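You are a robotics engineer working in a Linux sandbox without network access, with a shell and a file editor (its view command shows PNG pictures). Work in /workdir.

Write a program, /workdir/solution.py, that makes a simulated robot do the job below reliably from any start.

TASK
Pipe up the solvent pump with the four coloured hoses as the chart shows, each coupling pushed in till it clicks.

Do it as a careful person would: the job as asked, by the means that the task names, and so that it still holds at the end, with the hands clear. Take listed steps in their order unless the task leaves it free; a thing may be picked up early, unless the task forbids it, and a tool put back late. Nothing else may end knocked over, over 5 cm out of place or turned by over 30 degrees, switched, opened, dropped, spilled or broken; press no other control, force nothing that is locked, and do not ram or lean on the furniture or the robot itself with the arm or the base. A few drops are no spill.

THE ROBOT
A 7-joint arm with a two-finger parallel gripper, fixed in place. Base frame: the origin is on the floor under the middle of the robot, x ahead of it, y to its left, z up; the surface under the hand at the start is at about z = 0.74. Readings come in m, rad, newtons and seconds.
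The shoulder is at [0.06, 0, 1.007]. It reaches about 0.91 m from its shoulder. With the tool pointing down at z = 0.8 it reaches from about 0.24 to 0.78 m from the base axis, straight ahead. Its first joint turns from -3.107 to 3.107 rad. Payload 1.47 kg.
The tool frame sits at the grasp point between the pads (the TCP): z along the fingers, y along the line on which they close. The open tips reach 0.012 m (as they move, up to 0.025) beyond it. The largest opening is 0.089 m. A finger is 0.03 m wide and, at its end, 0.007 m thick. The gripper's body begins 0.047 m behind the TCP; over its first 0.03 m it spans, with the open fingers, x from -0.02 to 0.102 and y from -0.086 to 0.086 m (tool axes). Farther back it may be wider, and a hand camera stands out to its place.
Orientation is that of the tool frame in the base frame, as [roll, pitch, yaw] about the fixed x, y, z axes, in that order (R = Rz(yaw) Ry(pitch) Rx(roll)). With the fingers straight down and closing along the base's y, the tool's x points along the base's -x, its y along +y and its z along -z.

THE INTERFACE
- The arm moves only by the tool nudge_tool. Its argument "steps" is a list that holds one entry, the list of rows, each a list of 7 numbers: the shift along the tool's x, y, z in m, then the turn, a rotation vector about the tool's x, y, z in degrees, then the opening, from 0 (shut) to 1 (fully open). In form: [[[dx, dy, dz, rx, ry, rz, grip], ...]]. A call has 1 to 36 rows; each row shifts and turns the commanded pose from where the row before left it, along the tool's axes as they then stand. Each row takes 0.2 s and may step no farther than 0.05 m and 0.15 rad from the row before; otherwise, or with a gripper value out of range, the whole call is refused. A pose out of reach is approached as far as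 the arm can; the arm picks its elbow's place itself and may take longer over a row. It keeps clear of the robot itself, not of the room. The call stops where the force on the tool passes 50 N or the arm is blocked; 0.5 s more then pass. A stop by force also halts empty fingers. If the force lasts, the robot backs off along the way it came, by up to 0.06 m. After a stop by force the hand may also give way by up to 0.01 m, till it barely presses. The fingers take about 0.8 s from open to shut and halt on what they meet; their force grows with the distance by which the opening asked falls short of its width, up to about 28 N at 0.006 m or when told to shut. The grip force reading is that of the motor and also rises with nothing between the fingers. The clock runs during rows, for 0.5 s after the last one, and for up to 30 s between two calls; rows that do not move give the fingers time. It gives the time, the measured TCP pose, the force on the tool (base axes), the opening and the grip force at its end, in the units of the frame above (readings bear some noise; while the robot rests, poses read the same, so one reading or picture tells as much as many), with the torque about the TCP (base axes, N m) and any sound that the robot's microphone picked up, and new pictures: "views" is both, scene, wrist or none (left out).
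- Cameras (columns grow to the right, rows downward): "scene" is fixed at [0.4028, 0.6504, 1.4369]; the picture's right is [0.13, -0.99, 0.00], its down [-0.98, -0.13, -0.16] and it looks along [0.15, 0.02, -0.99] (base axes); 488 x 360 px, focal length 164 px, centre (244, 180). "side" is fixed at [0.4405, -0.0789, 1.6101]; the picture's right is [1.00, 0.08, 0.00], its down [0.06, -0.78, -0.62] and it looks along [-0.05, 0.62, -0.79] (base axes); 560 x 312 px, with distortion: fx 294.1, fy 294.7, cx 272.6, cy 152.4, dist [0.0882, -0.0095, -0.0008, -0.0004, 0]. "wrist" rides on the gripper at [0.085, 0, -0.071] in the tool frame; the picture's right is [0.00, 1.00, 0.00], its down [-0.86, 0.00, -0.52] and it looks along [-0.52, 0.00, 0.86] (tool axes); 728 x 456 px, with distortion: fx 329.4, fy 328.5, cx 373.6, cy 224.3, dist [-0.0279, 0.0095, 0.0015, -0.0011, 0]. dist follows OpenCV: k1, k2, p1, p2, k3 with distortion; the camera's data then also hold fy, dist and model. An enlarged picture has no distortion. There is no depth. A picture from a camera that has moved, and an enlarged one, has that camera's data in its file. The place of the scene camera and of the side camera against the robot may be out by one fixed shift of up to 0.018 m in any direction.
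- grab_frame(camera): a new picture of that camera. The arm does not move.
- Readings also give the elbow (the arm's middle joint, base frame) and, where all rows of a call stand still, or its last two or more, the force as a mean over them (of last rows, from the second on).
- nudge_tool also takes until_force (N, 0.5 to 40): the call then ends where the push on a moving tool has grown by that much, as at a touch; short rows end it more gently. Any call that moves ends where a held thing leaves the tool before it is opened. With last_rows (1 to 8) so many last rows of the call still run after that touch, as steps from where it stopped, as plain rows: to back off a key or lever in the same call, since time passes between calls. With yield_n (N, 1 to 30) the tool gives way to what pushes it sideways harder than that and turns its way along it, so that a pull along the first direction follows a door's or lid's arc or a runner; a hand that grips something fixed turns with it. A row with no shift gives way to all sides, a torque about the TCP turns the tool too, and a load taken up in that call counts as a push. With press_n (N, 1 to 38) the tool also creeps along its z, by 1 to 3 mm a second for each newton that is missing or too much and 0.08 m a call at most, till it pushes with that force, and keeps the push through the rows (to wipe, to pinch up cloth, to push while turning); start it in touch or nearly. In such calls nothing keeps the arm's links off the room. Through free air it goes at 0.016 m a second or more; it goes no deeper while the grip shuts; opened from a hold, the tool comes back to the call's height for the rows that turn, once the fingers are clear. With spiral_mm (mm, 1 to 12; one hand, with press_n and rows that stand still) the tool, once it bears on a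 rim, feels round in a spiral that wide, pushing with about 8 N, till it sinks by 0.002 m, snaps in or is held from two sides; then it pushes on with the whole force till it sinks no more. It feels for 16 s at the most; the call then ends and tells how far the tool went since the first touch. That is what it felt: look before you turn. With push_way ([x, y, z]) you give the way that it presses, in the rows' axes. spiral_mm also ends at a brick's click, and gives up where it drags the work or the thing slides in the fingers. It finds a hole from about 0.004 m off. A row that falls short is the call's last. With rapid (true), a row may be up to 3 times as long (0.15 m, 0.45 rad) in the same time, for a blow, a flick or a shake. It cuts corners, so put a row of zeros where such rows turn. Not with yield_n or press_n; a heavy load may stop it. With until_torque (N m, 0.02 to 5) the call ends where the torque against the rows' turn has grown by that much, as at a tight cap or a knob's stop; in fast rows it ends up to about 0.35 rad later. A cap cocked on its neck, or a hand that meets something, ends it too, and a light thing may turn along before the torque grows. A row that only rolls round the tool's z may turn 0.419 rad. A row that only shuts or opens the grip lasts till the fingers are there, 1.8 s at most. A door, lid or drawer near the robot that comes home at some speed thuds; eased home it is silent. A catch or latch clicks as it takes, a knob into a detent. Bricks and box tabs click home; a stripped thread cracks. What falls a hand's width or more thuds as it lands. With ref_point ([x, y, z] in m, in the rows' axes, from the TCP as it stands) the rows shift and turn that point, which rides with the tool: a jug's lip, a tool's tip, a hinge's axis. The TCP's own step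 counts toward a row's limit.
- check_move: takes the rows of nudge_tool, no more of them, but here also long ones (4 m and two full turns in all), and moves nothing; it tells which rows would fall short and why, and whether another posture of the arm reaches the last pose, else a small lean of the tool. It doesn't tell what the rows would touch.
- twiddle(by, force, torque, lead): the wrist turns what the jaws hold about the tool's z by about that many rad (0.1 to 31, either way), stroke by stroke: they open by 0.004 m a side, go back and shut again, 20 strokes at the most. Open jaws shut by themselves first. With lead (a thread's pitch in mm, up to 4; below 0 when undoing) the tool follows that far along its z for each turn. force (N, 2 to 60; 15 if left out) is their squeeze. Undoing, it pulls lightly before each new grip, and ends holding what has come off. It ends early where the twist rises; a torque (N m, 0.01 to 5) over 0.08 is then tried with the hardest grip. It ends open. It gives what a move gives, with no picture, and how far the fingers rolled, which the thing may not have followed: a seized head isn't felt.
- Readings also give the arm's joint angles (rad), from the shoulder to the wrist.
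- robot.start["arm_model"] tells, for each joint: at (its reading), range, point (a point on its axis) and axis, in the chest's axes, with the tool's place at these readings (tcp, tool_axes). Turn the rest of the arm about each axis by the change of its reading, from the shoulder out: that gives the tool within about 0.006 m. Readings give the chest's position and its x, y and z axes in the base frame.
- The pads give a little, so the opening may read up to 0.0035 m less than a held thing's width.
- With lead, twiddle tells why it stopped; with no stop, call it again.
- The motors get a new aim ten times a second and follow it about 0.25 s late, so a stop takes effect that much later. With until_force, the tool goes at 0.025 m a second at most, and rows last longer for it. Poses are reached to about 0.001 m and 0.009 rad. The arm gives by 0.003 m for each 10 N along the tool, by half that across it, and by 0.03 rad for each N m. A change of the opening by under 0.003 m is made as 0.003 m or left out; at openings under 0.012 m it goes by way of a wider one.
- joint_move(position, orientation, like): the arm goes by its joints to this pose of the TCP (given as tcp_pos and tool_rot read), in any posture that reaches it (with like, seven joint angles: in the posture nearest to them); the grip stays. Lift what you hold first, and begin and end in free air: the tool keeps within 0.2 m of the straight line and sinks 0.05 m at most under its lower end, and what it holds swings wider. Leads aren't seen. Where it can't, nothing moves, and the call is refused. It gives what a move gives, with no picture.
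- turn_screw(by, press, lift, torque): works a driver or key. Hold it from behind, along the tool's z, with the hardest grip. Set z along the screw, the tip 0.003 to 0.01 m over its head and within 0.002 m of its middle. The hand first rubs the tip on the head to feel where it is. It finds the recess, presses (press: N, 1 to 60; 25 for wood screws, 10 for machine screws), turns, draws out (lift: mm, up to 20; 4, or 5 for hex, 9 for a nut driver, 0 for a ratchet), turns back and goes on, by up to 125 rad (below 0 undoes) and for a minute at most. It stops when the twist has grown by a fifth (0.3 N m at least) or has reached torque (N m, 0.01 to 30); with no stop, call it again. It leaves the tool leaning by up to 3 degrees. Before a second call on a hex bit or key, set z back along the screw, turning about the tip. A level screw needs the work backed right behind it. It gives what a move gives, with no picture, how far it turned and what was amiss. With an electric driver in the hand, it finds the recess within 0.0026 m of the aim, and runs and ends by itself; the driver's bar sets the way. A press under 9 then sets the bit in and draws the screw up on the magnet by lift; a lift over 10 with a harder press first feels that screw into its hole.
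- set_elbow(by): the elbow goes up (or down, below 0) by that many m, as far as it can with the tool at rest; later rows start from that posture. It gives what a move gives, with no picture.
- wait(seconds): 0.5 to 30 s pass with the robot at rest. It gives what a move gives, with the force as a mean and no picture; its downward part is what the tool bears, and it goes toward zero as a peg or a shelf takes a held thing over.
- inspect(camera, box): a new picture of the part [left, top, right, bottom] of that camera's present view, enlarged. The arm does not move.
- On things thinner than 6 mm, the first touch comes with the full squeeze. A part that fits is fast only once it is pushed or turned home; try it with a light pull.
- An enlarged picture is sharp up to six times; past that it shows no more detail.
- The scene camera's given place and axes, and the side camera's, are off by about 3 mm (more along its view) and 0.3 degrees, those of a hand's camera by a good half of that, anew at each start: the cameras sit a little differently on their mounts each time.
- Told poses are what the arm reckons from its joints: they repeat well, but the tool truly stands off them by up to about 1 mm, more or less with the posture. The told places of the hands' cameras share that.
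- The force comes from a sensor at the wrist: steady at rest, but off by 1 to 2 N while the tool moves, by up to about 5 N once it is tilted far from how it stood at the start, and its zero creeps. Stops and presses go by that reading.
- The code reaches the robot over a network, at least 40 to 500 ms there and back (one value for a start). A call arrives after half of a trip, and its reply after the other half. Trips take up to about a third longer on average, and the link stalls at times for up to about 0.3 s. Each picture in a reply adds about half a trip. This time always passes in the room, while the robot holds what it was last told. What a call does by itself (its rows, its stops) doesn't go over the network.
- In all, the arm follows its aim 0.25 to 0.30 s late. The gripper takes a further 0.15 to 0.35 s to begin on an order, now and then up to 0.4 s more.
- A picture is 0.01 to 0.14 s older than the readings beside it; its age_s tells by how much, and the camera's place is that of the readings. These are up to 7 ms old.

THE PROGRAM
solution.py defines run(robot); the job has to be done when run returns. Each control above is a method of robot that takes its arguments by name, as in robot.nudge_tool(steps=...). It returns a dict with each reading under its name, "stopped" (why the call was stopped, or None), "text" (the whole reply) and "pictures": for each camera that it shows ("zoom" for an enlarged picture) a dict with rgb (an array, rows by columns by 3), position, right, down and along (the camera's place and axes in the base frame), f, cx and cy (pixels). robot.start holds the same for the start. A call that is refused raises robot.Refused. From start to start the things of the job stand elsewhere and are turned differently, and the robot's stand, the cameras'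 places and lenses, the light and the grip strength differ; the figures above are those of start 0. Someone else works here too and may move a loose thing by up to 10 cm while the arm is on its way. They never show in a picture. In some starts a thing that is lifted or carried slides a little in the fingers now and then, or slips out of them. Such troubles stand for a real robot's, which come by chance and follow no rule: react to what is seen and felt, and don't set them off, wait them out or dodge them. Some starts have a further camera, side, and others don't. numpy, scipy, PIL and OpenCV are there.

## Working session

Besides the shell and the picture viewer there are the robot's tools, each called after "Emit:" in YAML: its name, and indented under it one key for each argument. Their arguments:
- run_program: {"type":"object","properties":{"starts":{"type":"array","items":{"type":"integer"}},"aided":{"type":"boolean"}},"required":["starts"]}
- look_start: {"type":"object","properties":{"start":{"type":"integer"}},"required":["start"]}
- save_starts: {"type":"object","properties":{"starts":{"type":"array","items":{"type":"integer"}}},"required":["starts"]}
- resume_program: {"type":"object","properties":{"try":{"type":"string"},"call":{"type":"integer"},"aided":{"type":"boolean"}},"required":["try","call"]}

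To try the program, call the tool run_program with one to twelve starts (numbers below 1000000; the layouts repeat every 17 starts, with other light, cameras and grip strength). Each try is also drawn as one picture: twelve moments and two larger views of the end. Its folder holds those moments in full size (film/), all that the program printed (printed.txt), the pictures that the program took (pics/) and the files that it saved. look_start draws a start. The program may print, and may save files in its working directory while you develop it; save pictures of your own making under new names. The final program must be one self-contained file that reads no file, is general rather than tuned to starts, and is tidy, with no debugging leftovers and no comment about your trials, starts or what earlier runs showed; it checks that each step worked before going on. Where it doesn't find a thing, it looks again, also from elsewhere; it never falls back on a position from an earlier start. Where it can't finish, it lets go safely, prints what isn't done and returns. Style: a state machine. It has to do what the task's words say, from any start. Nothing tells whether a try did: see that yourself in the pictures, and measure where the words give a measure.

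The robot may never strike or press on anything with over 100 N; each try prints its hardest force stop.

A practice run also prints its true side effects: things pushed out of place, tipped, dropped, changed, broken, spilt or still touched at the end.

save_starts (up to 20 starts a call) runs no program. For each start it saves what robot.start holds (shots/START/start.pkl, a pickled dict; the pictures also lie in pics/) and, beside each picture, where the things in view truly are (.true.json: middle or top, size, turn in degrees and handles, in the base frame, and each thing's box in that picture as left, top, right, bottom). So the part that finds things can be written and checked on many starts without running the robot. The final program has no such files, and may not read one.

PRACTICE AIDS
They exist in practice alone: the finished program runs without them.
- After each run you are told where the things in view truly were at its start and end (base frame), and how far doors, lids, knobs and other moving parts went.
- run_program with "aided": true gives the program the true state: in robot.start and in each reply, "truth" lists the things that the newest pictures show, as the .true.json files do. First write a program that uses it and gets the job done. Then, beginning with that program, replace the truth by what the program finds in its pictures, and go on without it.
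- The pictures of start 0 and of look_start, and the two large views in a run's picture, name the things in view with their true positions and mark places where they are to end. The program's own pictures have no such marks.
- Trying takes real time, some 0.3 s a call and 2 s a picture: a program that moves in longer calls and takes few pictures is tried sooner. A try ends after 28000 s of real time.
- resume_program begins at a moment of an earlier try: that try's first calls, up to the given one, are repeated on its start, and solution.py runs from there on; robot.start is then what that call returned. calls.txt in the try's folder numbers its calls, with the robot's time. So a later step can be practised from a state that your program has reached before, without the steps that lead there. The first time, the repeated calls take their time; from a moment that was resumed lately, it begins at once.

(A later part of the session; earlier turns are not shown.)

```bash
cd /workdir && ls && wc -l parts/*.py && cat build.sh && cat parts/p4_job.py
```

```text
__pycache__
base.py
build.sh
c1.log
c2.log
cache
dev.py
e1.py
e2.py
e3.py
e4.py
e5.py
e6.py
e7.py
ed.py
kin_t.py
lib.py
mk.sh
mont.py
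ms.sh
parts
parts_013
parts_016
parts_019
parts_023
parts_024
parts_027
parts_035
pics
ringdev.py
rp.py
runs
shots
sm.py
solution.py
solution_027.py
start0
t1.py
t10.py
t11.py
t12.py
t13.py
t14.py
t15.py
t16.py
t17.py
t18.py
t19.py
t2.py
t20.py
t21.py
t22.py
t23.py
t24.py
t3.py
t4.py
t5.py
t6.py
t7.py
t8.py
t9.py
tools.py
v
wv.py
x_e.py
x_hang.py
x_lim.py
x_old2b.py
x_pre.py
x_res.py
x_snap.py
x_tmp.py
x_w1.py
x_yel.py
   45 parts/p0_head.py
  154 parts/p1_view.py
  130 parts/p2a_ports.py
  229 parts/p2b_hoses.py
  183 parts/p3_arm.py
   43 parts/p3b_room.py
  214 parts/p3c_plan.py
  589 parts/p4_job.py
 1587 total
#!/bin/bash
cd /workdir
python3 - "$@" <<'P'
import glob,sys
t='\n\n\n'.join(open(f).read().strip('\n') for f in sorted(glob.glob('parts/p*.py')))+'\n'
if 'final' not in sys.argv: t+=open('dev.py').read()
for a in sys.argv[1:]:
    if a.endswith('.py'): t+=open(a).read()
open('solution.py','w').write(t)
compile(t,'solution.py','exec')
print(t.count('\n'),'lines')
P
# ---------------------------------------------------------------------------- the job

MOST_ROUNDS = 60
SEAT_DEPTH = NIPPLE_END - SLEEVE_FRONT
STICKING_DEPTH = SEAT_DEPTH - 0.0023
WIDEST_GAP = 0.0015  # a sleeve that stands farther off the face than this has to be pushed in anew
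ROCKING = 0.001 * np.array([1, 1, 1, 1, -2, -2, -1, -1, -1, 1.5, 1.5])
SEARCH = 0.001 * np.array([(0, 0), (0, 0), (0, -2), (0, 2), (2, 0), (-2, 0)])
# where the hand stands to survey the table: inward, left, height, heading and tilt
LOOKOUTS = [(-0.2, 0.25, 0.3, 0.0, 0.0), (-0.07, 0.12, 0.24, 0.0, -0.42), (-0.2, 0.0, 0.33, 0.0, 0.0),
            (-0.07, -0.12, 0.24, 0.0, -0.42), (-0.2, -0.25, 0.3, 0.0, 0.0)]
IN_FRONT = ((-0.31, -0.41, 0.0025), (0.04, 0.41, 0.07))
IN_FRONT_TALL = (IN_FRONT[0], (0.04, 0.41, 0.14))
BEHIND = ((0.0, -0.33, 0.0675), (0.095, 0.33, 0.18))


class Job:
    """The state machine. Each state is a method that returns the next state, or None at the end."""

    def __init__(self, robot):
        self.robot, self.arm = robot, Arm(robot)
        self.first_view, self.first_pose = View(robot.start["pictures"]["wrist"]), (self.arm.position, self.arm.rot)
        self.offset, self.white = np.zeros(3), 1.0
        self.row = self.chart = self.lookouts = self.scene = None
        self.plugged, self.stiff, self.rounds = set(), set(), 0
        self.failures, self.mishaps, self.options = Counter(), [], []
        # the step in hand: the hose, its coupling, the port, and how the hose is to be moved
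        self.colour = self.target = self.port = self.plan = None
        self.held = self.socket = None
        self.attempts = 0

    def run(self):
        state = self.find_ports
        while state is not None:
            try:
                state = state()
            except (self.robot.Refused, ValueError, IndexError) as error:
                print(f"Step {state.__name__} broke off: {error}")
                state = self.recover

    # ---- looking and getting about

    def look(self, box=None):
        if box is None:
            reply = self.robot.grab_frame(camera="wrist")
        else:
            reply = self.robot.inspect(camera="wrist", box=box)
        view = View(next(iter(reply["pictures"].values())), self.offset, self.white)
        for side in (1, -1):
            corners = finger_corners(self.arm.opening, side) * [1.05, 1.0, 1.0] + [0, side * 0.0005, 0]
            for first in range(0, len(corners) - 4, 4):
                view.hide(self.arm.position + corners[first:first + 8] @ self.arm.rot.T)
        return view

    def look_at(self, point, zoom):
        """An enlarged picture round that point."""
        position, rot = self.first_pose
        pixel = self.first_view.project([position + rot @ self.arm.rot.T @ (point - self.arm.position)])[0]
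        size = np.array(self.first_view.grey.shape[::-1])
        corner = np.clip(pixel - size / zoom / 2, 0, size - size / zoom - 1)
        return self.look(np.r_[corner, corner + size / zoom].astype(int).tolist())

    def pose(self, inward, left, height, heading=0.0, tilt=0.0):
        """A tool pose given in the row's axes."""
        return self.row.to_base([inward, left, height]), hand(self.row.heading + heading, tilt)

    def raised(self, position, rot):
        """The pose above that one, and back from the apparatus, where the hand may turn freely."""
        inward, left, _ = self.row.to_row(position)
        return self.row.to_base([min(inward, -0.13), left, TRAVEL_HEIGHT]), rot

    def travel(self, poses, opening):
        """Bring the empty hand to the first pose, in a posture that serves for all of them."""
        arm, chain = self.arm, self.arm.chain
        present = chain.margin(arm.joints, [(arm.position, arm.rot)] + poses)
        if present < 0.1:
            margin, joints = chain.best_posture([self.raised(*poses[0])] + poses)
            if margin > present + 0.02:
                arm.move(self.raised(arm.position, arm.rot))
                arm.change_posture(joints)
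        return arm.move(poses[0], opening=opening, rest=1)

    def descend(self, position, rot, opening, force=5):
        """Come down to the pose by feel. Returns how far above it the hand has stopped."""
        arm = self.arm
        arm.move((position + 0.035 * UP, rot), opening=opening, rest=2, until_force=8)
        if not arm.reply["stopped"]:
            aim = position + np.clip(position + 0.035 * UP - arm.position, -0.002, 0.002)
            arm.move((aim + 0.006 * UP, rot), step=0.005, until_force=force)
            if not arm.reply["stopped"]:
                arm.move((aim, rot), step=0.002, until_force=5)
        if arm.reply["stopped"]:
            arm.move((arm.position + 0.0005 * UP, rot))
        return arm.position[2] - position[2]

    # ---- getting to know the place

    def find_ports(self):
        arm, view = self.arm, self.first_view
        bearing, height = np.arctan2(arm.position[1], arm.position[0]), max(arm.position[2], 1.05)
        for swing in (0.0, 0.45, -0.45, 0.9, -0.9, None):
            self.row = match_row(find_rings(view))
            if self.row is not None:
                return self.calibrate
            if swing is not None:
                arm.move((0.33 * heading_vector(bearing + swing) + height * UP, hand(bearing + swing + 0.1)), rest=1)
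                view = self.look()
        return self.finish

    def calibrate(self):
        """Correct the camera's place by the open fingers, then measure the row from near by."""
        arm, views, offsets = self.arm, [], []
        for left in (0.12, -0.12):
            self.travel([self.pose(-0.16, left + 0.03 * self.failures["row"], 0.13)], FULL_OPENING)
            views.append(self.look())
            offsets.append(camera_offset(views[-1], arm.position, arm.rot, arm.opening))
        offsets = [offset for offset in offsets if offset is not None]
        offset = np.mean(offsets, axis=0) if offsets else np.zeros(3)
        for view in views:
            view.position = view.position + offset @ view.axes
        row, share = refine_row(self.row, views, range(8), [0.01, 0.01, 0.005, 0.03], (0.006, 0.004, 0.002, 0.001))
        if not offsets or share < 0.6:
            self.failures["row"] += 1
            return self.calibrate if self.failures["row"] < 3 else self.finish
        self.row, self.offset, self.white = row, offset, table_white(views[0], row)
        self.lookouts = [arm.chain.within_reach(*self.pose(*lookout)) for lookout in LOOKOUTS]
        return self.study_chart

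    def study_chart(self):
        for inward, left, height, tilt in [(-0.05, 0.0, 0.3, 1.1), (-0.05, 0.05, 0.27, 1.2), (0.0, -0.05, 0.33, 1.0)]:
            self.travel([self.pose(inward, left, height, 0.0, tilt)], FULL_OPENING)
            self.chart = read_chart(self.look(), self.row)
            if self.chart is not None:
                return self.survey
        return self.finish

    # ---- deciding

    def survey(self):
        """Map the hoses afresh, and check that what was plugged in still is."""
        self.rounds += 1
        views = []
        for pose in self.lookouts[::1 if self.row.to_row(self.arm.position)[1] > 0 else -1]:
            self.travel([pose], FULL_OPENING)
            views.append(self.look())
        earlier, self.scene = self.scene, Scene(self.row, views, *IN_FRONT)
        if np.sum(np.vstack(list(self.scene.hoses.values()))[:, 2] > self.row.table + 0.06) > 2:
            self.scene = Scene(self.row, views, *IN_FRONT_TALL)
        if any(len(trace) < 12 and (earlier is None or len(earlier.hoses[colour]) >= 12)
               for colour, trace in self.scene.hoses.items()):
            return self.survey
        least_shown = 0.75 if self.arm.sounds.pop("pop", 0) else 0.4
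        for colour, ports in self.chart.items():
            for port in self.plugged.intersection(ports):
                if self.scene.shows(colour, port) < least_shown:
                    self.plugged.remove(port)
                elif (gap := self.scene.gap_at(colour, port)) > WIDEST_GAP:
                    self.plugged.remove(port)
                    self.scene.add(Coupling.seated(colour, self.row, port, gap))
        return self.choose

    def free_ports(self, colour):
        return [port for port in self.chart[colour] if port not in self.plugged]

    def seated(self, colour):
        """The couplings of that colour that are plugged in."""
        return [Coupling.seated(colour, self.row, port) for port in self.chart[colour] if port in self.plugged]

    def loose(self, colour):
        return [c for c in self.scene.couplings if c.colour == colour
                and all(np.linalg.norm(c.middle - other.middle) > 0.014 for other in self.seated(colour))]

    def other_end(self, coupling):
        others = self.seated(coupling.colour) + [c for c in self.loose(coupling.colour) if c is not coupling]
        return others[0] if others else None

    def troubles(self, point):
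        """How often taking hold at this place came to nothing."""
        return sum(np.linalg.norm(point - place) < 0.012 for place in self.mishaps)

    def mishap(self, place, then):
        self.mishaps.append(place)
        self.failures[self.colour] += 0.5
        return then

    def boldness(self, colour):
        """From 0 to 4: after each mishap with a hose, the hand pulls a little harder and makes do with less room."""
        return min(self.failures[colour], 4)

    def port_for(self, coupling):
        """The left end of a hose's bend goes to its left port, so that the hose doesn't cross itself."""
        free, other = self.free_ports(coupling.colour), self.other_end(coupling)
        bend = np.vstack([self.scene.hoses[coupling.colour], coupling.middle]).mean(axis=0)
        leftness = (coupling.middle - bend) @ coupling.side - (other is not None and (other.middle - bend) @ other.side)
        return free[0] if leftness > 0 else free[-1]

    def bend_side(self, colour, port):
        """1 if the hose is to bend to the left from that port, -1 if to the right."""
        return -1 if port == self.chart[colour][0] else 1

    def landing(self, colour, port):
        return plan_landing(self.scene, colour, port, self.bend_side(colour, port))

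    def outlook(self, colour, port):
        """How well the free coupling will lie once the hose's other end is in that port; 1 or so is well."""
        if colour not in self.stiff:
            return 40 * self.landing(colour, port)[0]
        return 160 * resting_place(self.scene, colour, port, self.bend_side(colour, port), *ARCH_LANDING)[0] - 3.5

    def burial(self, colour):
        """How much deeper under plugged hoses the loose ones come to lie if this one is plugged in next."""
        cost = 0.0
        for other, trace in self.scene.hoses.items():
            if other != colour and len(self.free_ports(other)) == 2 and len(trace):
                inward, left, _ = self.row.to_row(trace).T
                covers = {own: np.mean((inward > -0.15) & (np.abs(left - PORT_OFFSETS[ports].mean())
                                                           < np.ptp(PORT_OFFSETS[ports]) / 2 + 0.025))
                          for own, ports in self.chart.items()}
                depth = sum(cover for own, cover in covers.items() if len(self.free_ports(own)) < 2)
                cost += (depth + covers[colour]) ** 2 - depth ** 2
        return cost

    def reserved(self, colour, lefts, margin=0.03):
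        """Which of these places along the row this hose is to keep clear of, till a stiff one is plugged in."""
        kept = np.zeros(len(lefts), bool)
        for other in self.stiff:
            if colour not in self.stiff and self.free_ports(other):
                span = PORT_OFFSETS[self.chart[other]]
                kept |= np.abs(lefts - span.mean()) < np.ptp(span) / 2 + margin
        return kept

    def choose(self):
        """Weigh the open steps. A half plugged hose comes first, then one that lies on top and buries no other.

        A stiff hose can't be laid to rest at will, so the room before its ports is cleared and it goes in early.
        """
        unfinished = [colour for colour in self.chart if self.free_ports(colour)]
        if not unfinished or self.rounds > MOST_ROUNDS:
            return self.finish
        self.stiff.update(colour for colour in unfinished if not self.seated(colour)
                          and (self.scene.arches(colour) or len(self.scene.hoses[colour]) < 12))
        options = []
        for colour in unfinished:
            loose, free = self.loose(colour), self.free_ports(colour)
            inward, left, _ = self.row.to_row(self.scene.hoses[colour]).T
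            intrudes = self.reserved(colour, left).sum() > 4
            waits = self.reserved(colour, np.linspace(*PORT_OFFSETS[self.chart[colour]], 9)).any()
            cost = 3 * sum(self.scene.lies_under(colour, other) for other in unfinished if other != colour)
            cost += self.failures[colour] + (-6 if len(free) == 1 else 6 * waits)
            for coupling in loose:
                port, room = self.port_for(coupling), sleeve_grasp(self.scene, coupling, coupling)[0]
                if self.row.port_of(coupling) in free:
                    options.append((cost - 10 + 6 * self.troubles(coupling.middle), self.grasp, colour, coupling,
                                    self.row.port_of(coupling)))
                    continue
                if room > -0.001 * self.boldness(colour) and self.troubles(coupling.middle) < 2:
                    ease = min(room / 0.008, 1)
                    if len(free) == 2:
                        ease += self.outlook(colour, port) - min(2 * self.burial(colour), 4)
                        ease += 7 * (intrudes and not waits)
                    options.append((cost - ease, self.grasp, colour, coupling, port))
                if len(free) == 1:
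< truncated lines 359-427 >
... as they were."""
        middle, fits = self.row.to_row(coupling.middle), []
        scene = Scene(self.row, [view, view], middle - [0.05, 0.05, 0.0], middle + [0.05, 0.05, 0.001])
        for other in [coupling] + [other for other in scene.couplings if other.colour == self.colour]:
            ray = other.middle - view.position
            spot = view.position + ray * (coupling.middle - view.position)[2] / ray[2]
            fit, (share,) = Coupling(self.colour, [*spot, other.heading, coupling.pitch]).refined(
                [view.only(self.colour)], [0.004, 0.004, 1e-6, 0.2, 1e-6], (0.004, 0.002, 0.001))
            fits.append((share - 6 * np.linalg.norm(fit.middle - coupling.middle), fit))
        return max([(0.4, coupling)] + fits, key=lambda item: item[0])[1]

    def follow(self, coupling):
        """Under an arch the hand presses on the hose, which shifts the coupling: come down in stages, looking."""
        for height in (0.06, 0.035, 0.035):
            _, (position, rot), opening = sleeve_grasp(self.scene, self.target, coupling)
            self.arm.move((position + height * UP, rot), opening=opening, rest=2, until_force=8)
            coupling = self.relocated(coupling, self.look())
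        return coupling

    def grasp(self):
        """Measure the coupling from two places near by, then take it by its sleeve."""
        arm, coupling, boldness = self.arm, self.target, self.boldness(self.colour)
        _, (position, rot), opening = sleeve_grasp(self.scene, coupling, coupling)
        overhead = self.scene.height_near(coupling.middle)
        above = position + max(0.085, overhead + 0.015) * UP
        aside = above + 0.025 * UP - 0.06 * coupling.side * np.copysign(1, coupling.side @ self.row.inward)
        self.travel([(aside, rot), (above, rot), (position, rot)] + self.carry_path(position, rot), opening)
        views = [self.look_at(coupling.middle, 3).only(self.colour)]
        arm.move((above, rot), rest=1)
        views.append(self.look_at(coupling.middle, 3).only(self.colour))
        coupling, shares = coupling.refined(views, [0.004, 0.004, 0.003, 0.2, 0.1], (0.004, 0.002, 0.001))
        if min(shares) < 0.5:
            return self.mishap(self.target.middle, self.withdraw)
        coupling, arched = self.settled(coupling, views[1]), overhead > BLOCK_HEIGHT
        if arched:
            coupling = self.follow(coupling)
        room, (position, rot), opening = sleeve_grasp(self.scene, self.target, coupling)
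        if room < -0.003 - 0.001 * boldness:
            return self.mishap(self.target.middle, self.withdraw)
        self.descend(position, rot, opening, 10 if arched else 5 + boldness)
        if (coupling.middle - arm.position) @ arm.rot[:, 2] > TIP - 0.001:
            return self.mishap(self.target.middle, self.withdraw)
        arm.set_opening(0.0)
        if not 0.011 < arm.opening < 0.0165:
            return self.mishap(self.target.middle, self.let_go)
        self.held = ((coupling.middle - arm.position) @ arm.rot * [1, 0, 1], np.arcsin(-coupling.axis @ arm.rot[:, 2]))
        return self.carry

    def carry(self):
        arm, self.attempts = self.arm, 0
        path = self.carry_path(arm.position, arm.rot)
        force = 5 + self.boldness(self.colour) if self.row.port_of(self.target) is None else 22
        if not arm.venture(path, force) or arm.opening < 0.009:
            return self.mishap(self.target.middle, self.let_go)
        return self.align if arm.move(path[-1], rest=2) else self.mishap(self.target.middle, self.put_down)

    def in_hand(self, middle, pitch):
        axis = self.arm.rot @ [-np.cos(pitch), 0, -np.sin(pitch)]
        return Coupling(self.colour, [*(self.arm.position + self.arm.rot @ middle),
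                                      np.arctan2(axis[1], axis[0]), np.arcsin(axis[2])])

    def align(self):
        """From just in front of the port, measure it and how the coupling now sits in the fingers."""
        arm, (middle, pitch) = self.arm, self.held
        near = ports_near(self.port)
        row, _ = refine_row(self.row, [self.look()], near, [0.001, 0.002, 0.001, 0.001], (0.002, 0.001))
        self.socket = row.port(self.port)
        view = self.look_at(self.in_hand(middle, pitch).at(-0.003), 4).unhidden()
        fits = [self.in_hand(middle + [slide, 0, 0], pitch + tip).refined(
                    [view], [0.003, 0.0005, 0.002, 0.01, 0.1], (0.003, 0.0015, 0.0008), held=True)
                for slide, tip in [(0, 0), (0, 0.3), (0, -0.3), (0.005, 0), (-0.005, 0)]]
        coupling, (share,) = max(fits, key=lambda fit: fit[1][0] + 0.1 * (fit is fits[0]))
        self.held = ((coupling.middle - arm.position) @ arm.rot, np.arcsin(-coupling.axis @ arm.rot[:, 2]))
        if share < 0.5 or not -0.42 < self.held[1] < 0.24 or self.held[0][0] > 0.001:
            return self.mishap(self.target.middle, self.put_down)
        return self.push

    def press(self, mouth, rot, rise):
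        """Push from the pose at the port's mouth, giving way sideways, till a snap or a stop.

        The hand goes up by rise once the nipple has entered, which levels a coupling that sits askew.
        One that sticks half way in is rocked up and down under the push.
        """
        arm, inward = self.arm, self.row.inward
        arm.move((mouth - 0.003 * inward, rot), step=0.005, rest=2)
        zero, arm.sounds["snap"], risen, rocking = arm.force, 0, 0.0, list(ROCKING)
        arm.move((arm.aim + (mouth - arm.position) + 0.002 * inward + 0.0005 * UP, arm.aim_rot),
                 step=0.0015, rest=2, loaded=True)
        for _ in range(36):
            (depth, drift, _), force = (arm.position - mouth) @ self.row.axes, arm.force - zero
            thrust = -force @ inward
            aside = force + thrust * inward
            missed = (thrust > 8 and depth < 0.002) or depth > SEAT_DEPTH + 0.008 or abs(drift) > 0.005
            if arm.sounds["snap"] or missed or thrust > 32:
                return
            lift = np.clip(rise * (depth > 0.0018) - risen, -0.002, 0.002)
            risen += lift
            step = (0.0022 * inward + 0.0005 * UP) * (np.linalg.norm(aside) < 4) * (1 - 250 * abs(lift))
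            if rocking and thrust > 17.5 and depth < STICKING_DEPTH:
                step, lift = np.zeros(3), rocking.pop(0)
            give = np.clip(0.0002 * aside, -0.001, 0.001) * [1, 1, abs(lift) < 0.001 or abs(aside[2]) > 8]
            arm.move((arm.aim + step + lift * UP + give, turn(0.7 * turn_between(arm.rot, rot)) @ arm.aim_rot),
                     rest=2, loaded=True)

    def regrip(self):
        """The fingers may have met the face, or a hose before it. Grip farther back while the port holds the nipple."""
        arm, (middle, pitch) = self.arm, self.held
        back = middle[0] - np.clip(middle[0] - 0.003, -0.011, HOLD[0])
        arm.move((arm.position, arm.rot), step=0.003, rest=2, loaded=True)
        arm.set_opening(arm.opening + 0.006)
        arm.move((arm.aim - back * self.row.inward, arm.aim_rot), step=0.003, rest=2)
        arm.set_opening(0.0)
        self.held = (middle - [back, 0, 0], pitch)

    def push(self):
        """Push the nipple in till it snaps. If it doesn't, back out and try again a little to one side."""
        arm, inward, (middle, pitch) = self.arm, self.row.inward, self.held
        tilt = np.clip(-pitch, -0.07, 0.25)
        rot = hand(self.row.heading, tilt)
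        nipple = middle + NIPPLE_END * np.array([-np.cos(pitch), 0, -np.sin(pitch)])
        mouth = self.socket - rot @ nipple + self.row.axes[:, 1:] @ SEARCH[self.attempts]
        self.press(mouth, rot, NIPPLE_END * np.sin(pitch + tilt))
        if arm.sounds["snap"]:
            return self.try_seat
        if (arm.position - mouth) @ inward > 0.007:
            self.regrip()
        arm.move((mouth - 0.016 * inward, hand(self.row.heading)), step=0.003, rest=2)
        self.attempts += 1
        return self.align if self.attempts < len(SEARCH) else self.mishap(self.target.middle, self.put_down)

    def try_seat(self):
        """Pull lightly to feel that the coupling holds, then press it home once more."""
        arm, home = self.arm, self.arm.position
        arm.move((home - 0.0022 * self.row.inward, arm.rot), rest=3, loaded=True)
        holds = (home - arm.position) @ self.row.inward < 0.0017
        for ahead in (0.004, 0.0):
            arm.move((home + ahead * self.row.inward, arm.aim_rot), step=0.003, rest=3, loaded=True)
        if not holds:
            return self.mishap(self.target.middle, self.let_go)
        self.plugged.add(self.port)
        return self.let_go

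    # ---- freeing a coupling by its hose

    def prepare_pull(self):
        """Plan for the loose end of a half plugged hose. If its coupling doesn't show, it lies where the hose ends."""
        trace, anchor = self.scene.hoses[self.colour], self.seated(self.colour)[0].at(CONE_END)
        if self.target is None:
            lengths = length_along(trace, anchor)
            if np.isfinite(lengths).sum() < 6:
                return self.next_option
            last, before = trace[np.argsort(-np.where(np.isfinite(lengths), lengths, 0))[[0, 5]]]
            heading = np.arctan2(*(last - before)[1::-1])
            self.target = Coupling(self.colour, [*(last + 0.025 * heading_vector(heading)), heading, 0.0])
        (port,) = self.plugged.intersection(self.chart[self.colour])
        self.plan = plan_pull(self.scene, self.target, port, self.bend_side(self.colour, port), self.troubles)
        return self.take_hose if self.plan else self.next_option

    def laying_places(self):
        """Where along the row the hose may be laid down: before the ports, unless that room is kept clear."""
        lefts = np.arange(-0.27, 0.271, 0.01)
        kept = self.reserved(self.colour, lefts, 0.105)
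        return lefts[~kept] if kept.any() and not kept.all() else lefts[np.abs(lefts) < 0.195]

    def prepare_fetch(self):
        """Plan for a loose hose whose couplings can't be taken where they lie."""
        if np.sum(self.row.to_row(self.scene.hoses[self.colour])[:, 0] < 0) < 12:
            return self.look_behind
        self.plan = plan_fetch(self.scene, self.scene, self.colour, self.laying_places(), self.troubles)
        return self.take_hose if self.plan else self.rake

    def rake(self):
        """Draw a bend that lies too near the blocks to be gripped away from them, with the shut fingers."""
        position, rot = plan_rake(self.scene, self.colour), hand(self.row.heading)
        if position is None or self.troubles(position) > 2:
            return self.next_option
        self.travel([(position + 0.1 * UP, rot), (position, rot)], 0.0)
        if self.descend(position, rot, 0.0) < 0.002:
            self.arm.move((self.arm.aim - 0.04 * self.row.inward, rot), step=0.005, until_force=3)
        return self.mishap(position, self.withdraw)

    def look_behind(self):
        """A hose that isn't in front of the ports may stand up behind their blocks. Look there from four sides."""
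        rough = self.row.to_row(Scene(self.row, self.scene.views, *BEHIND).hoses[self.colour])
        left = np.median(rough[:, 1]) if len(rough) else 0.17 * (self.rounds % 3 - 1)
        views = []
        for heading, tilt in [(0.6, 0.3), (0.0, 0.0), (0.0, 0.7), (-0.6, 0.3)]:
            middle, rot = self.pose(0.06, left, 0.11, heading, tilt)
            self.travel([self.arm.chain.within_reach(middle - rot @ [-0.055, 0.0, 0.16], rot)], FULL_OPENING)
            views.append(self.look())
        behind = Scene(self.row, views, *BEHIND)
        self.plan = plan_fetch(self.scene, behind, self.colour, self.laying_places(), self.troubles)
        return self.take_hose if self.plan else self.next_option

    def take_hose(self):
        arm, ((_, position, rot, opening), path) = self.arm, self.plan
        path[:] = [arm.chain.within_reach(*pose) for pose in path]
        self.travel([(position + 0.1 * UP, rot), (position, rot)] + path, opening)
        if self.descend(position - 0.001 * UP, rot, opening) > 0.006:
            return self.mishap(position, self.withdraw)
        arm.set_opening(0.0)
        thickest = 0.0165 if opening == SLEEVE_OPENING else 0.006
        return self.mishap(position, self.move_hose if 0.0008 < arm.opening < thickest else self.let_go)

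    def move_hose(self):
        """Behind the blocks there is no plugged hose to spare, and a coupling may be wedged: pull harder there."""
        path, behind = self.plan[1], self.row.to_row(self.arm.position)[0] > 0.05
        if self.arm.venture(path[:-1], 12 if behind else 5 + self.boldness(self.colour)):
            self.arm.move(path[-1], step=0.004, until_force=4)
        return self.let_go

    # ---- letting go

    def put_down(self):
        """Lay the coupling down a little way back from the ports."""
        self.arm.move((self.arm.position - 0.03 * self.row.inward, self.arm.rot), until_force=5)
        self.arm.move((at_height(self.row, self.arm.position, TIP + 0.003), self.arm.rot), step=0.004, until_force=4)
        return self.let_go

    def let_go(self):
        self.arm.set_opening(max(self.arm.opening + 0.011, 0.022), loaded=True)
        return self.withdraw

    def tug(self):
        """The way in which the hand is pulled; its length nears 1 as the pull grows."""
        return self.arm.force / (np.linalg.norm(self.arm.force) + 1.0)

    def withdraw(self):
        """Rise clear. If a hose hangs on the fingers, give way to it, work the fingers and try again more firmly."""
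        arm = self.arm
        for _ in range(3):
            arm.move((arm.aim + 0.06 * UP, arm.aim_rot), step=0.02, until_force=5)
            if not arm.reply["stopped"]:
                break
            arm.move((arm.position + 0.015 * self.tug() * [1, 1, 0], arm.rot), step=0.005, until_force=3)
        for opening, force in [(0.06, 5), (FULL_OPENING, 5), (0.025, 8), (FULL_OPENING, 14), (0.04, 22)]:
            position, rot = self.raised(arm.aim, arm.aim_rot)
            arm.move((arm.aim * [1, 1, 0] + position[2] * UP, rot), (position, rot), opening=opening, until_force=force)
            if not arm.reply["stopped"]:
                return self.survey
            arm.move((arm.position + 0.02 * self.tug(), arm.rot), until_force=5)
        return self.finish

    def recover(self):
        """After a step that broke off, set down what is held and look again."""
        self.failures["step"] += 1
        if self.chart is None or self.failures["step"] > 6:
            return self.finish
        self.rounds += MOST_ROUNDS * (self.failures["step"] > 3)
        self.failures[self.colour] += 1
        return self.put_down if self.arm.grip == 0 else self.withdraw

    def finish(self):
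        missing = [PORT_NAMES[port] for port in range(8) if port not in self.plugged]
        print("Not connected: " + ", ".join(missing) if missing else "All four hoses are connected.")


def run(robot):
    Job(robot).run()
```

```bash
cd /workdir && sed -n 255,335p parts/p4_job.py; cat parts/p0_head.py; cat dev.py
```

```text
                    continue
                if room > -0.001 * self.boldness(colour) and self.troubles(coupling.middle) < 2:
                    ease = min(room / 0.008, 1)
                    if len(free) == 2:
                        ease += self.outlook(colour, port) - min(2 * self.burial(colour), 4)
                        ease += 7 * (intrudes and not waits)
                    options.append((cost - ease, self.grasp, colour, coupling, port))
                if len(free) == 1:
                    options.append((cost + 1, self.prepare_pull, colour, coupling, None))
            if len(free) == 2:
                strayed = len(inward) < 12 or inward.max() > -0.015
                needless = any(option[2] == colour for option in options)
                cost += -11 if waits and intrudes else 5 if needless else -3.5 if strayed else 1
                options.append((cost, self.prepare_fetch, colour, None, None))
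            elif not loose:
                options.append((cost + 1, self.prepare_pull, colour, None, None))
        self.options = sorted(options, key=lambda option: option[0])
        return self.next_option

    def next_option(self):
        if not self.options:
            self.failures["choice"] += 1
            self.mishaps = []
            return self.survey if self.failures["choice"] < 3 else self.finish
        _, state, self.colour, self.target, self.port = self.options.pop(0)
        return state

    # ---- plugging one coupling in

    def unwinding(self, heading):
        """The target's heading from the row's, counted so that turning it to 0 leaves a plain bend in the hose."""
        heading, other = wrap(heading - self.row.heading), self.seated(self.colour)[0]
        outward = -self.bend_side(self.colour, self.port)
        splay = wrap(outward * (other.heading - self.row.heading) + 0.7) - 0.7
        bend = wrap(np.pi / 2 - outward * heading + splay) + np.pi / 2
        if np.linalg.norm(self.target.middle - other.middle) < 0.26 * np.cos(bend / 2):
            bend += 2 * np.pi
        return outward * (splay + np.pi - bend)

    def carry_path(self, position, rot):
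        """From the grasp up, over, and down in front of the port.

        A hose with both ends loose is lifted till it hangs free, so that it comes to lie on top of the others.
        A coupling that stands only part way in its port is drawn straight out. The second end of a stiff hose is
        lifted out of its arch and comes down from over the blocks, so that the arch doesn't wind round the fingers.
        """
        front = self.pose(-0.045, PORT_OFFSETS[self.port], PORT_HEIGHT + HOLD[2])
        if self.row.port_of(self.target) is not None:
            return [(position - 0.013 * self.row.inward, rot), front]
        inward, left, _ = self.row.to_row(position)
        start, end = np.array([min(inward, -0.06), left]), np.array([-0.06, PORT_OFFSETS[self.port]])
        if self.seated(self.colour):
            heading = self.unwinding(heading_of(rot))
            way = [(*(start + share * (end - start)), CARRY_HEIGHT) for share in np.linspace(0, 1, 4)]
            if self.colour in self.stiff:
                midway = PORT_OFFSETS[self.chart[self.colour]].mean()
                way = [way[0], (-0.07, midway, 0.25), (0.03, midway, 0.25), (0.03, end[1], 0.19), (0.02, end[1], 0.115),
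                       (*end, 0.11)]
            over = [self.pose(*point, heading * max(0.0, 1 - index / 3)) for index, point in enumerate(way)]
        else:
            over = [self.pose(*start, CARRY_HEIGHT, heading_of(rot) - self.row.heading),
                    self.pose(max(start[0], -0.13), left, HANG_HEIGHT), *self.landing(self.colour, self.port)[1],
                    self.pose(*end, CARRY_HEIGHT)]
            over = [self.arm.chain.within_reach(*pose) for pose in over]
        return [(position + 0.02 * UP - 0.004 * self.row.inward, rot), *over, front]

    def settled(self, coupling, view):
        """A coupling that rests on the table is measured best by the nearest view alone."""
        pitch = coupling.pitch * (abs(coupling.pitch) > 0.03)
        resting = self.row.table + RESTING_HEIGHT * np.cos(pitch) + SLEEVE_FRONT * abs(np.sin(pitch))
        if coupling.middle[2] > resting + 0.0018:
            return coupling
        coupling = Coupling(self.colour, [*coupling.middle[:2], resting, coupling.heading, pitch])
        return coupling.refined([view], [0.002, 0.002, 1e-6, 0.03, 1e-6], (0.002, 0.001))[0]

    def relocated(self, coupling, view):
        """Where the view shows a coupling that may have slid, its height and its pitch staying as they were."""
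        middle, fits = self.row.to_row(coupling.middle), []
        scene = Scene(self.row, [view, view], middle - [0.05, 0.05, 0.0], middle + [0.05, 0.05, 0.001])
        for other in [coupling] + [other for other in scene.couplings if other.colour == self.colour]:
            ray = other.middle - view.position
"""Pipe up the solvent pump with four coloured hoses, as its chart shows.

The wrist camera finds the row of ports and the loose couplings. Each coupling is
taken by its sleeve, measured in the fingers, set into its port, pushed until it
snaps and tried with a light pull. A state machine (class Job) runs these steps.

Lengths are in metres, angles in radians, forces in newtons.
"""
from collections import Counter, namedtuple
from copy import copy
from itertools import combinations, permutations, product

import cv2
import numpy as np
from scipy.ndimage import gaussian_filter1d, map_coordinates
from scipy.optimize import least_squares
from scipy.sparse.csgraph import dijkstra
from scipy.spatial import cKDTree
from scipy.spatial.transform import Rotation

UP = np.array([0.0, 0.0, 1.0])


def heading_vector(heading, pitch=0.0):
    """Unit vector with that compass heading, rising by pitch."""
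    return np.array([np.cos(heading) * np.cos(pitch), np.sin(heading) * np.cos(pitch), np.sin(pitch)])


def wrap(angle):
    return (angle + np.pi) % (2 * np.pi) - np.pi


def turn(vector):
    return Rotation.from_rotvec(vector).as_matrix()


def turn_between(start, end):
    """Rotation vector, in base axes, that takes one orientation to another."""
    return Rotation.from_matrix(end @ start.T).as_rotvec()


def hand(heading, tilt=0.0):
    """Tool axes with the fingers down and the camera trailing; tilt swings the fingertips ahead."""
    return turn(heading * UP) @ turn([0.0, -tilt, 0.0]) @ np.diag([-1.0, 1.0, -1.0])



# ======================= development shim (not part of the final program)
import pickle, time as _time
np.set_printoptions(suppress=True, linewidth=220, precision=4)
_TRUTH = {}
class _Spy:
    def __init__(self, robot):
        self._r = robot; self.start = robot.start; self.Refused = robot.Refused; self.n = 0
    def __getattr__(self, name):
        f = getattr(self._r, name)
        def g(**k):
            r = f(**k); self.n += 1
            if 'tcp_pos' in r: print(self.n, name, r['time'], r['tcp_pos'], r['tool_rot'], r['wrist_force'], r['opening'], r['joint angles'], r.get('stopped') or '', k if name == 'joint_move' else '', file=moves, flush=True)
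            if r.get('truth') and r.get('pictures'): _TRUTH['t'] = r['truth']
            if r.get('stopped'): print('      call', self.n, name, 'stopped:', r['stopped'][:60], r.get('wrist_force'), file=log)
            if r.get('heard') and r['heard'] != 'snap': print('      call', self.n, 'heard', r['heard'], file=log)
            return r
        return g
def _cmp(c):
    T = [t for t in _TRUTH.get('t', []) if t['name'] == c.colour + ' coupling']
    if not T: return ''
    t = min(T, key=lambda t: np.linalg.norm(c.middle - t['centre']))
    return f"err {((c.middle-t['centre'])*1000).round(1)} h {np.degrees(wrap(c.heading-np.radians(t['yaw']+90))):.1f} p {np.degrees(c.pitch):.1f} tilt {t['tilt']}"
def _desc(j, c):
    return f"{c.colour}{(j.row.to_row(c.middle)*1000).round().astype(int).tolist()}h{np.degrees(wrap(c.heading-j.row.heading)):.0f}p{np.degrees(c.pitch):.0f}"
def _draw(sc, res=0.0015):
    W, H = int(.86/res), int(.47/res); im = np.full((H, W, 3), 235, np.uint8)
    px = lambda P: (lambda L: np.c_[(0.43-L[:, 1])/res, (0.14-L[:, 0])/res].astype(int))(sc.row.to_row(np.reshape(P, (-1, 3))))
    col = {'red': (0, 0, 220), 'green': (0, 150, 0), 'blue': (220, 60, 0), 'yellow': (0, 180, 220)}
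    cv2.line(im, (int(.17/res), int(.14/res)), (int(.69/res), int(.14/res)), (0, 0, 0), 1)
    for k in range(8): cv2.circle(im, tuple(px(sc.row.port(k))[0].tolist()), 3, (0, 0, 0), -1)
    for c, P in sc.hoses.items():
        for q, p in zip(px(P), P): cv2.circle(im, tuple(q.tolist()), 1 + int(p[2]-sc.row.table > .008), col[c], -1)
    for c in sc.couplings:
        a, b, d = [tuple(q.tolist()) for q in px(c.at(np.array([-.008, .008, .0225])))]
        cv2.line(im, a, b, col[c.colour], int(.013/res)); cv2.line(im, a, d, (0, 0, 0), 1)
    return im
_FITS = []; _MOVES = []; _GAPS = {}
_gap = Scene.gap_at
def _gapped(self, c, p):
    _GAPS[p] = _gap(self, c, p); return _GAPS[p]
Scene.gap_at = _gapped
_ref = Coupling.refined
def _refined(self, *a, **k):
    r = _ref(self, *a, **k); _FITS.append(r); return r
Coupling.refined = _refined
_take = Arm.take
def _took(self, reply):
    _take(self, reply); _MOVES.append((self.position, self.force))
Arm.take = _took
def _save(j, n):
    d = {k: v for k, v in vars(j).items() if k in ('offset', 'white', 'chart', 'lookouts', 'plugged', 'rounds', 'failures', 'mishaps', 'colour', 'port', 'held', 'socket', 'stiff', 'attempts')}
    d['row'] = j.row.values; d['target'] = j.target and (j.target.colour, j.target.values)
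    _SAVED[n] = pickle.loads(pickle.dumps(d)); pickle.dump(_SAVED, open('states.pkl', 'wb'))
_SAVED = {}
def run(robot):
    global log, moves
    log = open('log.txt', 'w'); moves = open('moves.txt', 'w')
    spy = _Spy(robot)
    if 'DEV_START' in globals():
        s0 = pickle.load(open(f'/workdir/shots/{DEV_START % 17}/start.pkl', 'rb')); spy.start = {**s0, **{k: v for k, v in robot.start.items() if k != 'pictures'}}
    j = Job(spy); state = j.find_ports; t0 = _time.time()
    if 'DEV_START' in globals():
        j.first_view = View(robot.grab_frame(camera='wrist')['pictures']['wrist'])
    if 'DEV_BEGIN' in globals(): state = DEV_BEGIN(j)
    while state is not None:
        name = state.__name__; n0 = spy.n; _FITS.clear(); _MOVES.clear(); _GAPS.clear()
        state = state(); a = j.arm; nxt = state and state.__name__
        s = f"[{spy.n} t{a.reply['time']:.0f} r{_time.time()-t0:.0f}] {name}: "
        try:
            _save(j, spy.n)
            if name in ('find_ports', 'calibrate'): s += f"{j.row.values} off {(j.offset*1000).round(1)}"
            if name == 'study_chart': s += str(j.chart)
            if name == 'survey':
                s += f"#{j.rounds} " + ' '.join(_desc(j, c) for k in HUES for c in j.loose(k)) + f" | in {sorted(j.plugged)}"
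                s += ' gaps ' + str({p: round(float(g) * 1000, 1) for p, g in sorted(_GAPS.items())}) + ' shows ' + str([round(float(j.scene.shows(c, p)), 1) for p in sorted(j.plugged) for c in j.chart if p in j.chart[c]])
                cv2.imwrite(f'scene{j.rounds:02d}.png', _draw(j.scene))
                pickle.dump((j.row.values, j.offset, j.white, j.plugged, spy.n), open(f'scene{j.rounds:02d}.pkl', 'wb'))
            if name == 'choose' and nxt != 'finish': s += ' '.join(f"{o[2][0]}{'' if o[4] is None else o[4]}{o[1].__name__.split('_')[-1][:2]}:{o[0]:.1f}" for o in j.options)
            if name == 'next_option': s += f"{nxt} {j.colour} {j.target and _desc(j, j.target)} {j.port}"
            if name == 'grasp': s += f"{_cmp(_FITS[-1][0])} sh {np.round(_FITS[0][1], 2)} open {a.opening} z {(a.position[2]-j.row.table)*1000:.1f} held {j.held and ((j.held[0]*1000).round(1), round(float(j.held[1]), 2))} -> {nxt}"
            if name == 'carry': s += f"open {a.opening} F {a.force} -> {nxt}"
            if name == 'align': s += f"{_cmp(j.in_hand(*j.held))} sh {[round(float(f[1][0]), 2) for f in _FITS]} held {(j.held[0]*1000).round(1)} -> {nxt}"
            if name in ('push', 'shove'):
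                k = 0 if name == 'push' else max(0, len(_MOVES) - 14)
                P = np.array([m[0] for m in _MOVES[k:]]); F = np.array([m[1] for m in _MOVES[k:]]); P = (P - P[0]) @ j.row.axes * 1000; F = -(F - F[0]) @ j.row.axes
                s += f"{'snap' if a.sounds['snap'] else ''} " + ' '.join(f"{p[0]-3:.1f}/{f[0]:.0f}({f[1]:.0f},{f[2]:.0f})" for p, f in zip(P[1:], F[1:])) + f" off {P[-2,1:].round(1)} -> {nxt}"
            if name == 'try_seat': s += ' '.join(f"{(m[0] - _MOVES[-1][0]) @ j.row.inward * 1000:.1f}/{-(m[1] - _MOVES[-1][1]) @ j.row.inward:.0f}" for m in _MOVES) + (' ok' if j.port in j.plugged else ' LOOSE')
            if name == 'take_hose': s += f"from {j.plan[0].opening} open {a.opening} z {(a.position[2] - j.row.table) * 1000:.1f} path {[(j.row.to_row(p) * 1000).round().astype(int).tolist() for p, _ in [j.plan[0][1:3]] + j.plan[1]]} -> {nxt}"
        except Exception as e: s += ' DEV ' + repr(e)
        if name not in ('let_go', 'withdraw', 'prepare_pull') and not (name == 'carry' and nxt == 'align'): print(s, file=log, flush=True)
def _restore(j, D, n):
    S = pickle.load(open(f'/workdir/runs/{D}/states.pkl', 'rb')); d = dict(S[max(k for k in S if k <= n)])
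    j.row = Row(*d.pop('row')); t = d.pop('target'); j.target = t and Coupling(*t); vars(j).update(d)
_reloc = Job.relocated
def _relocated(self, c, v):
    r = _reloc(self, c, v); print('      follow', _desc(self, c), '->', _desc(self, r), file=log, flush=True); return r
Job.relocated = _relocated
```

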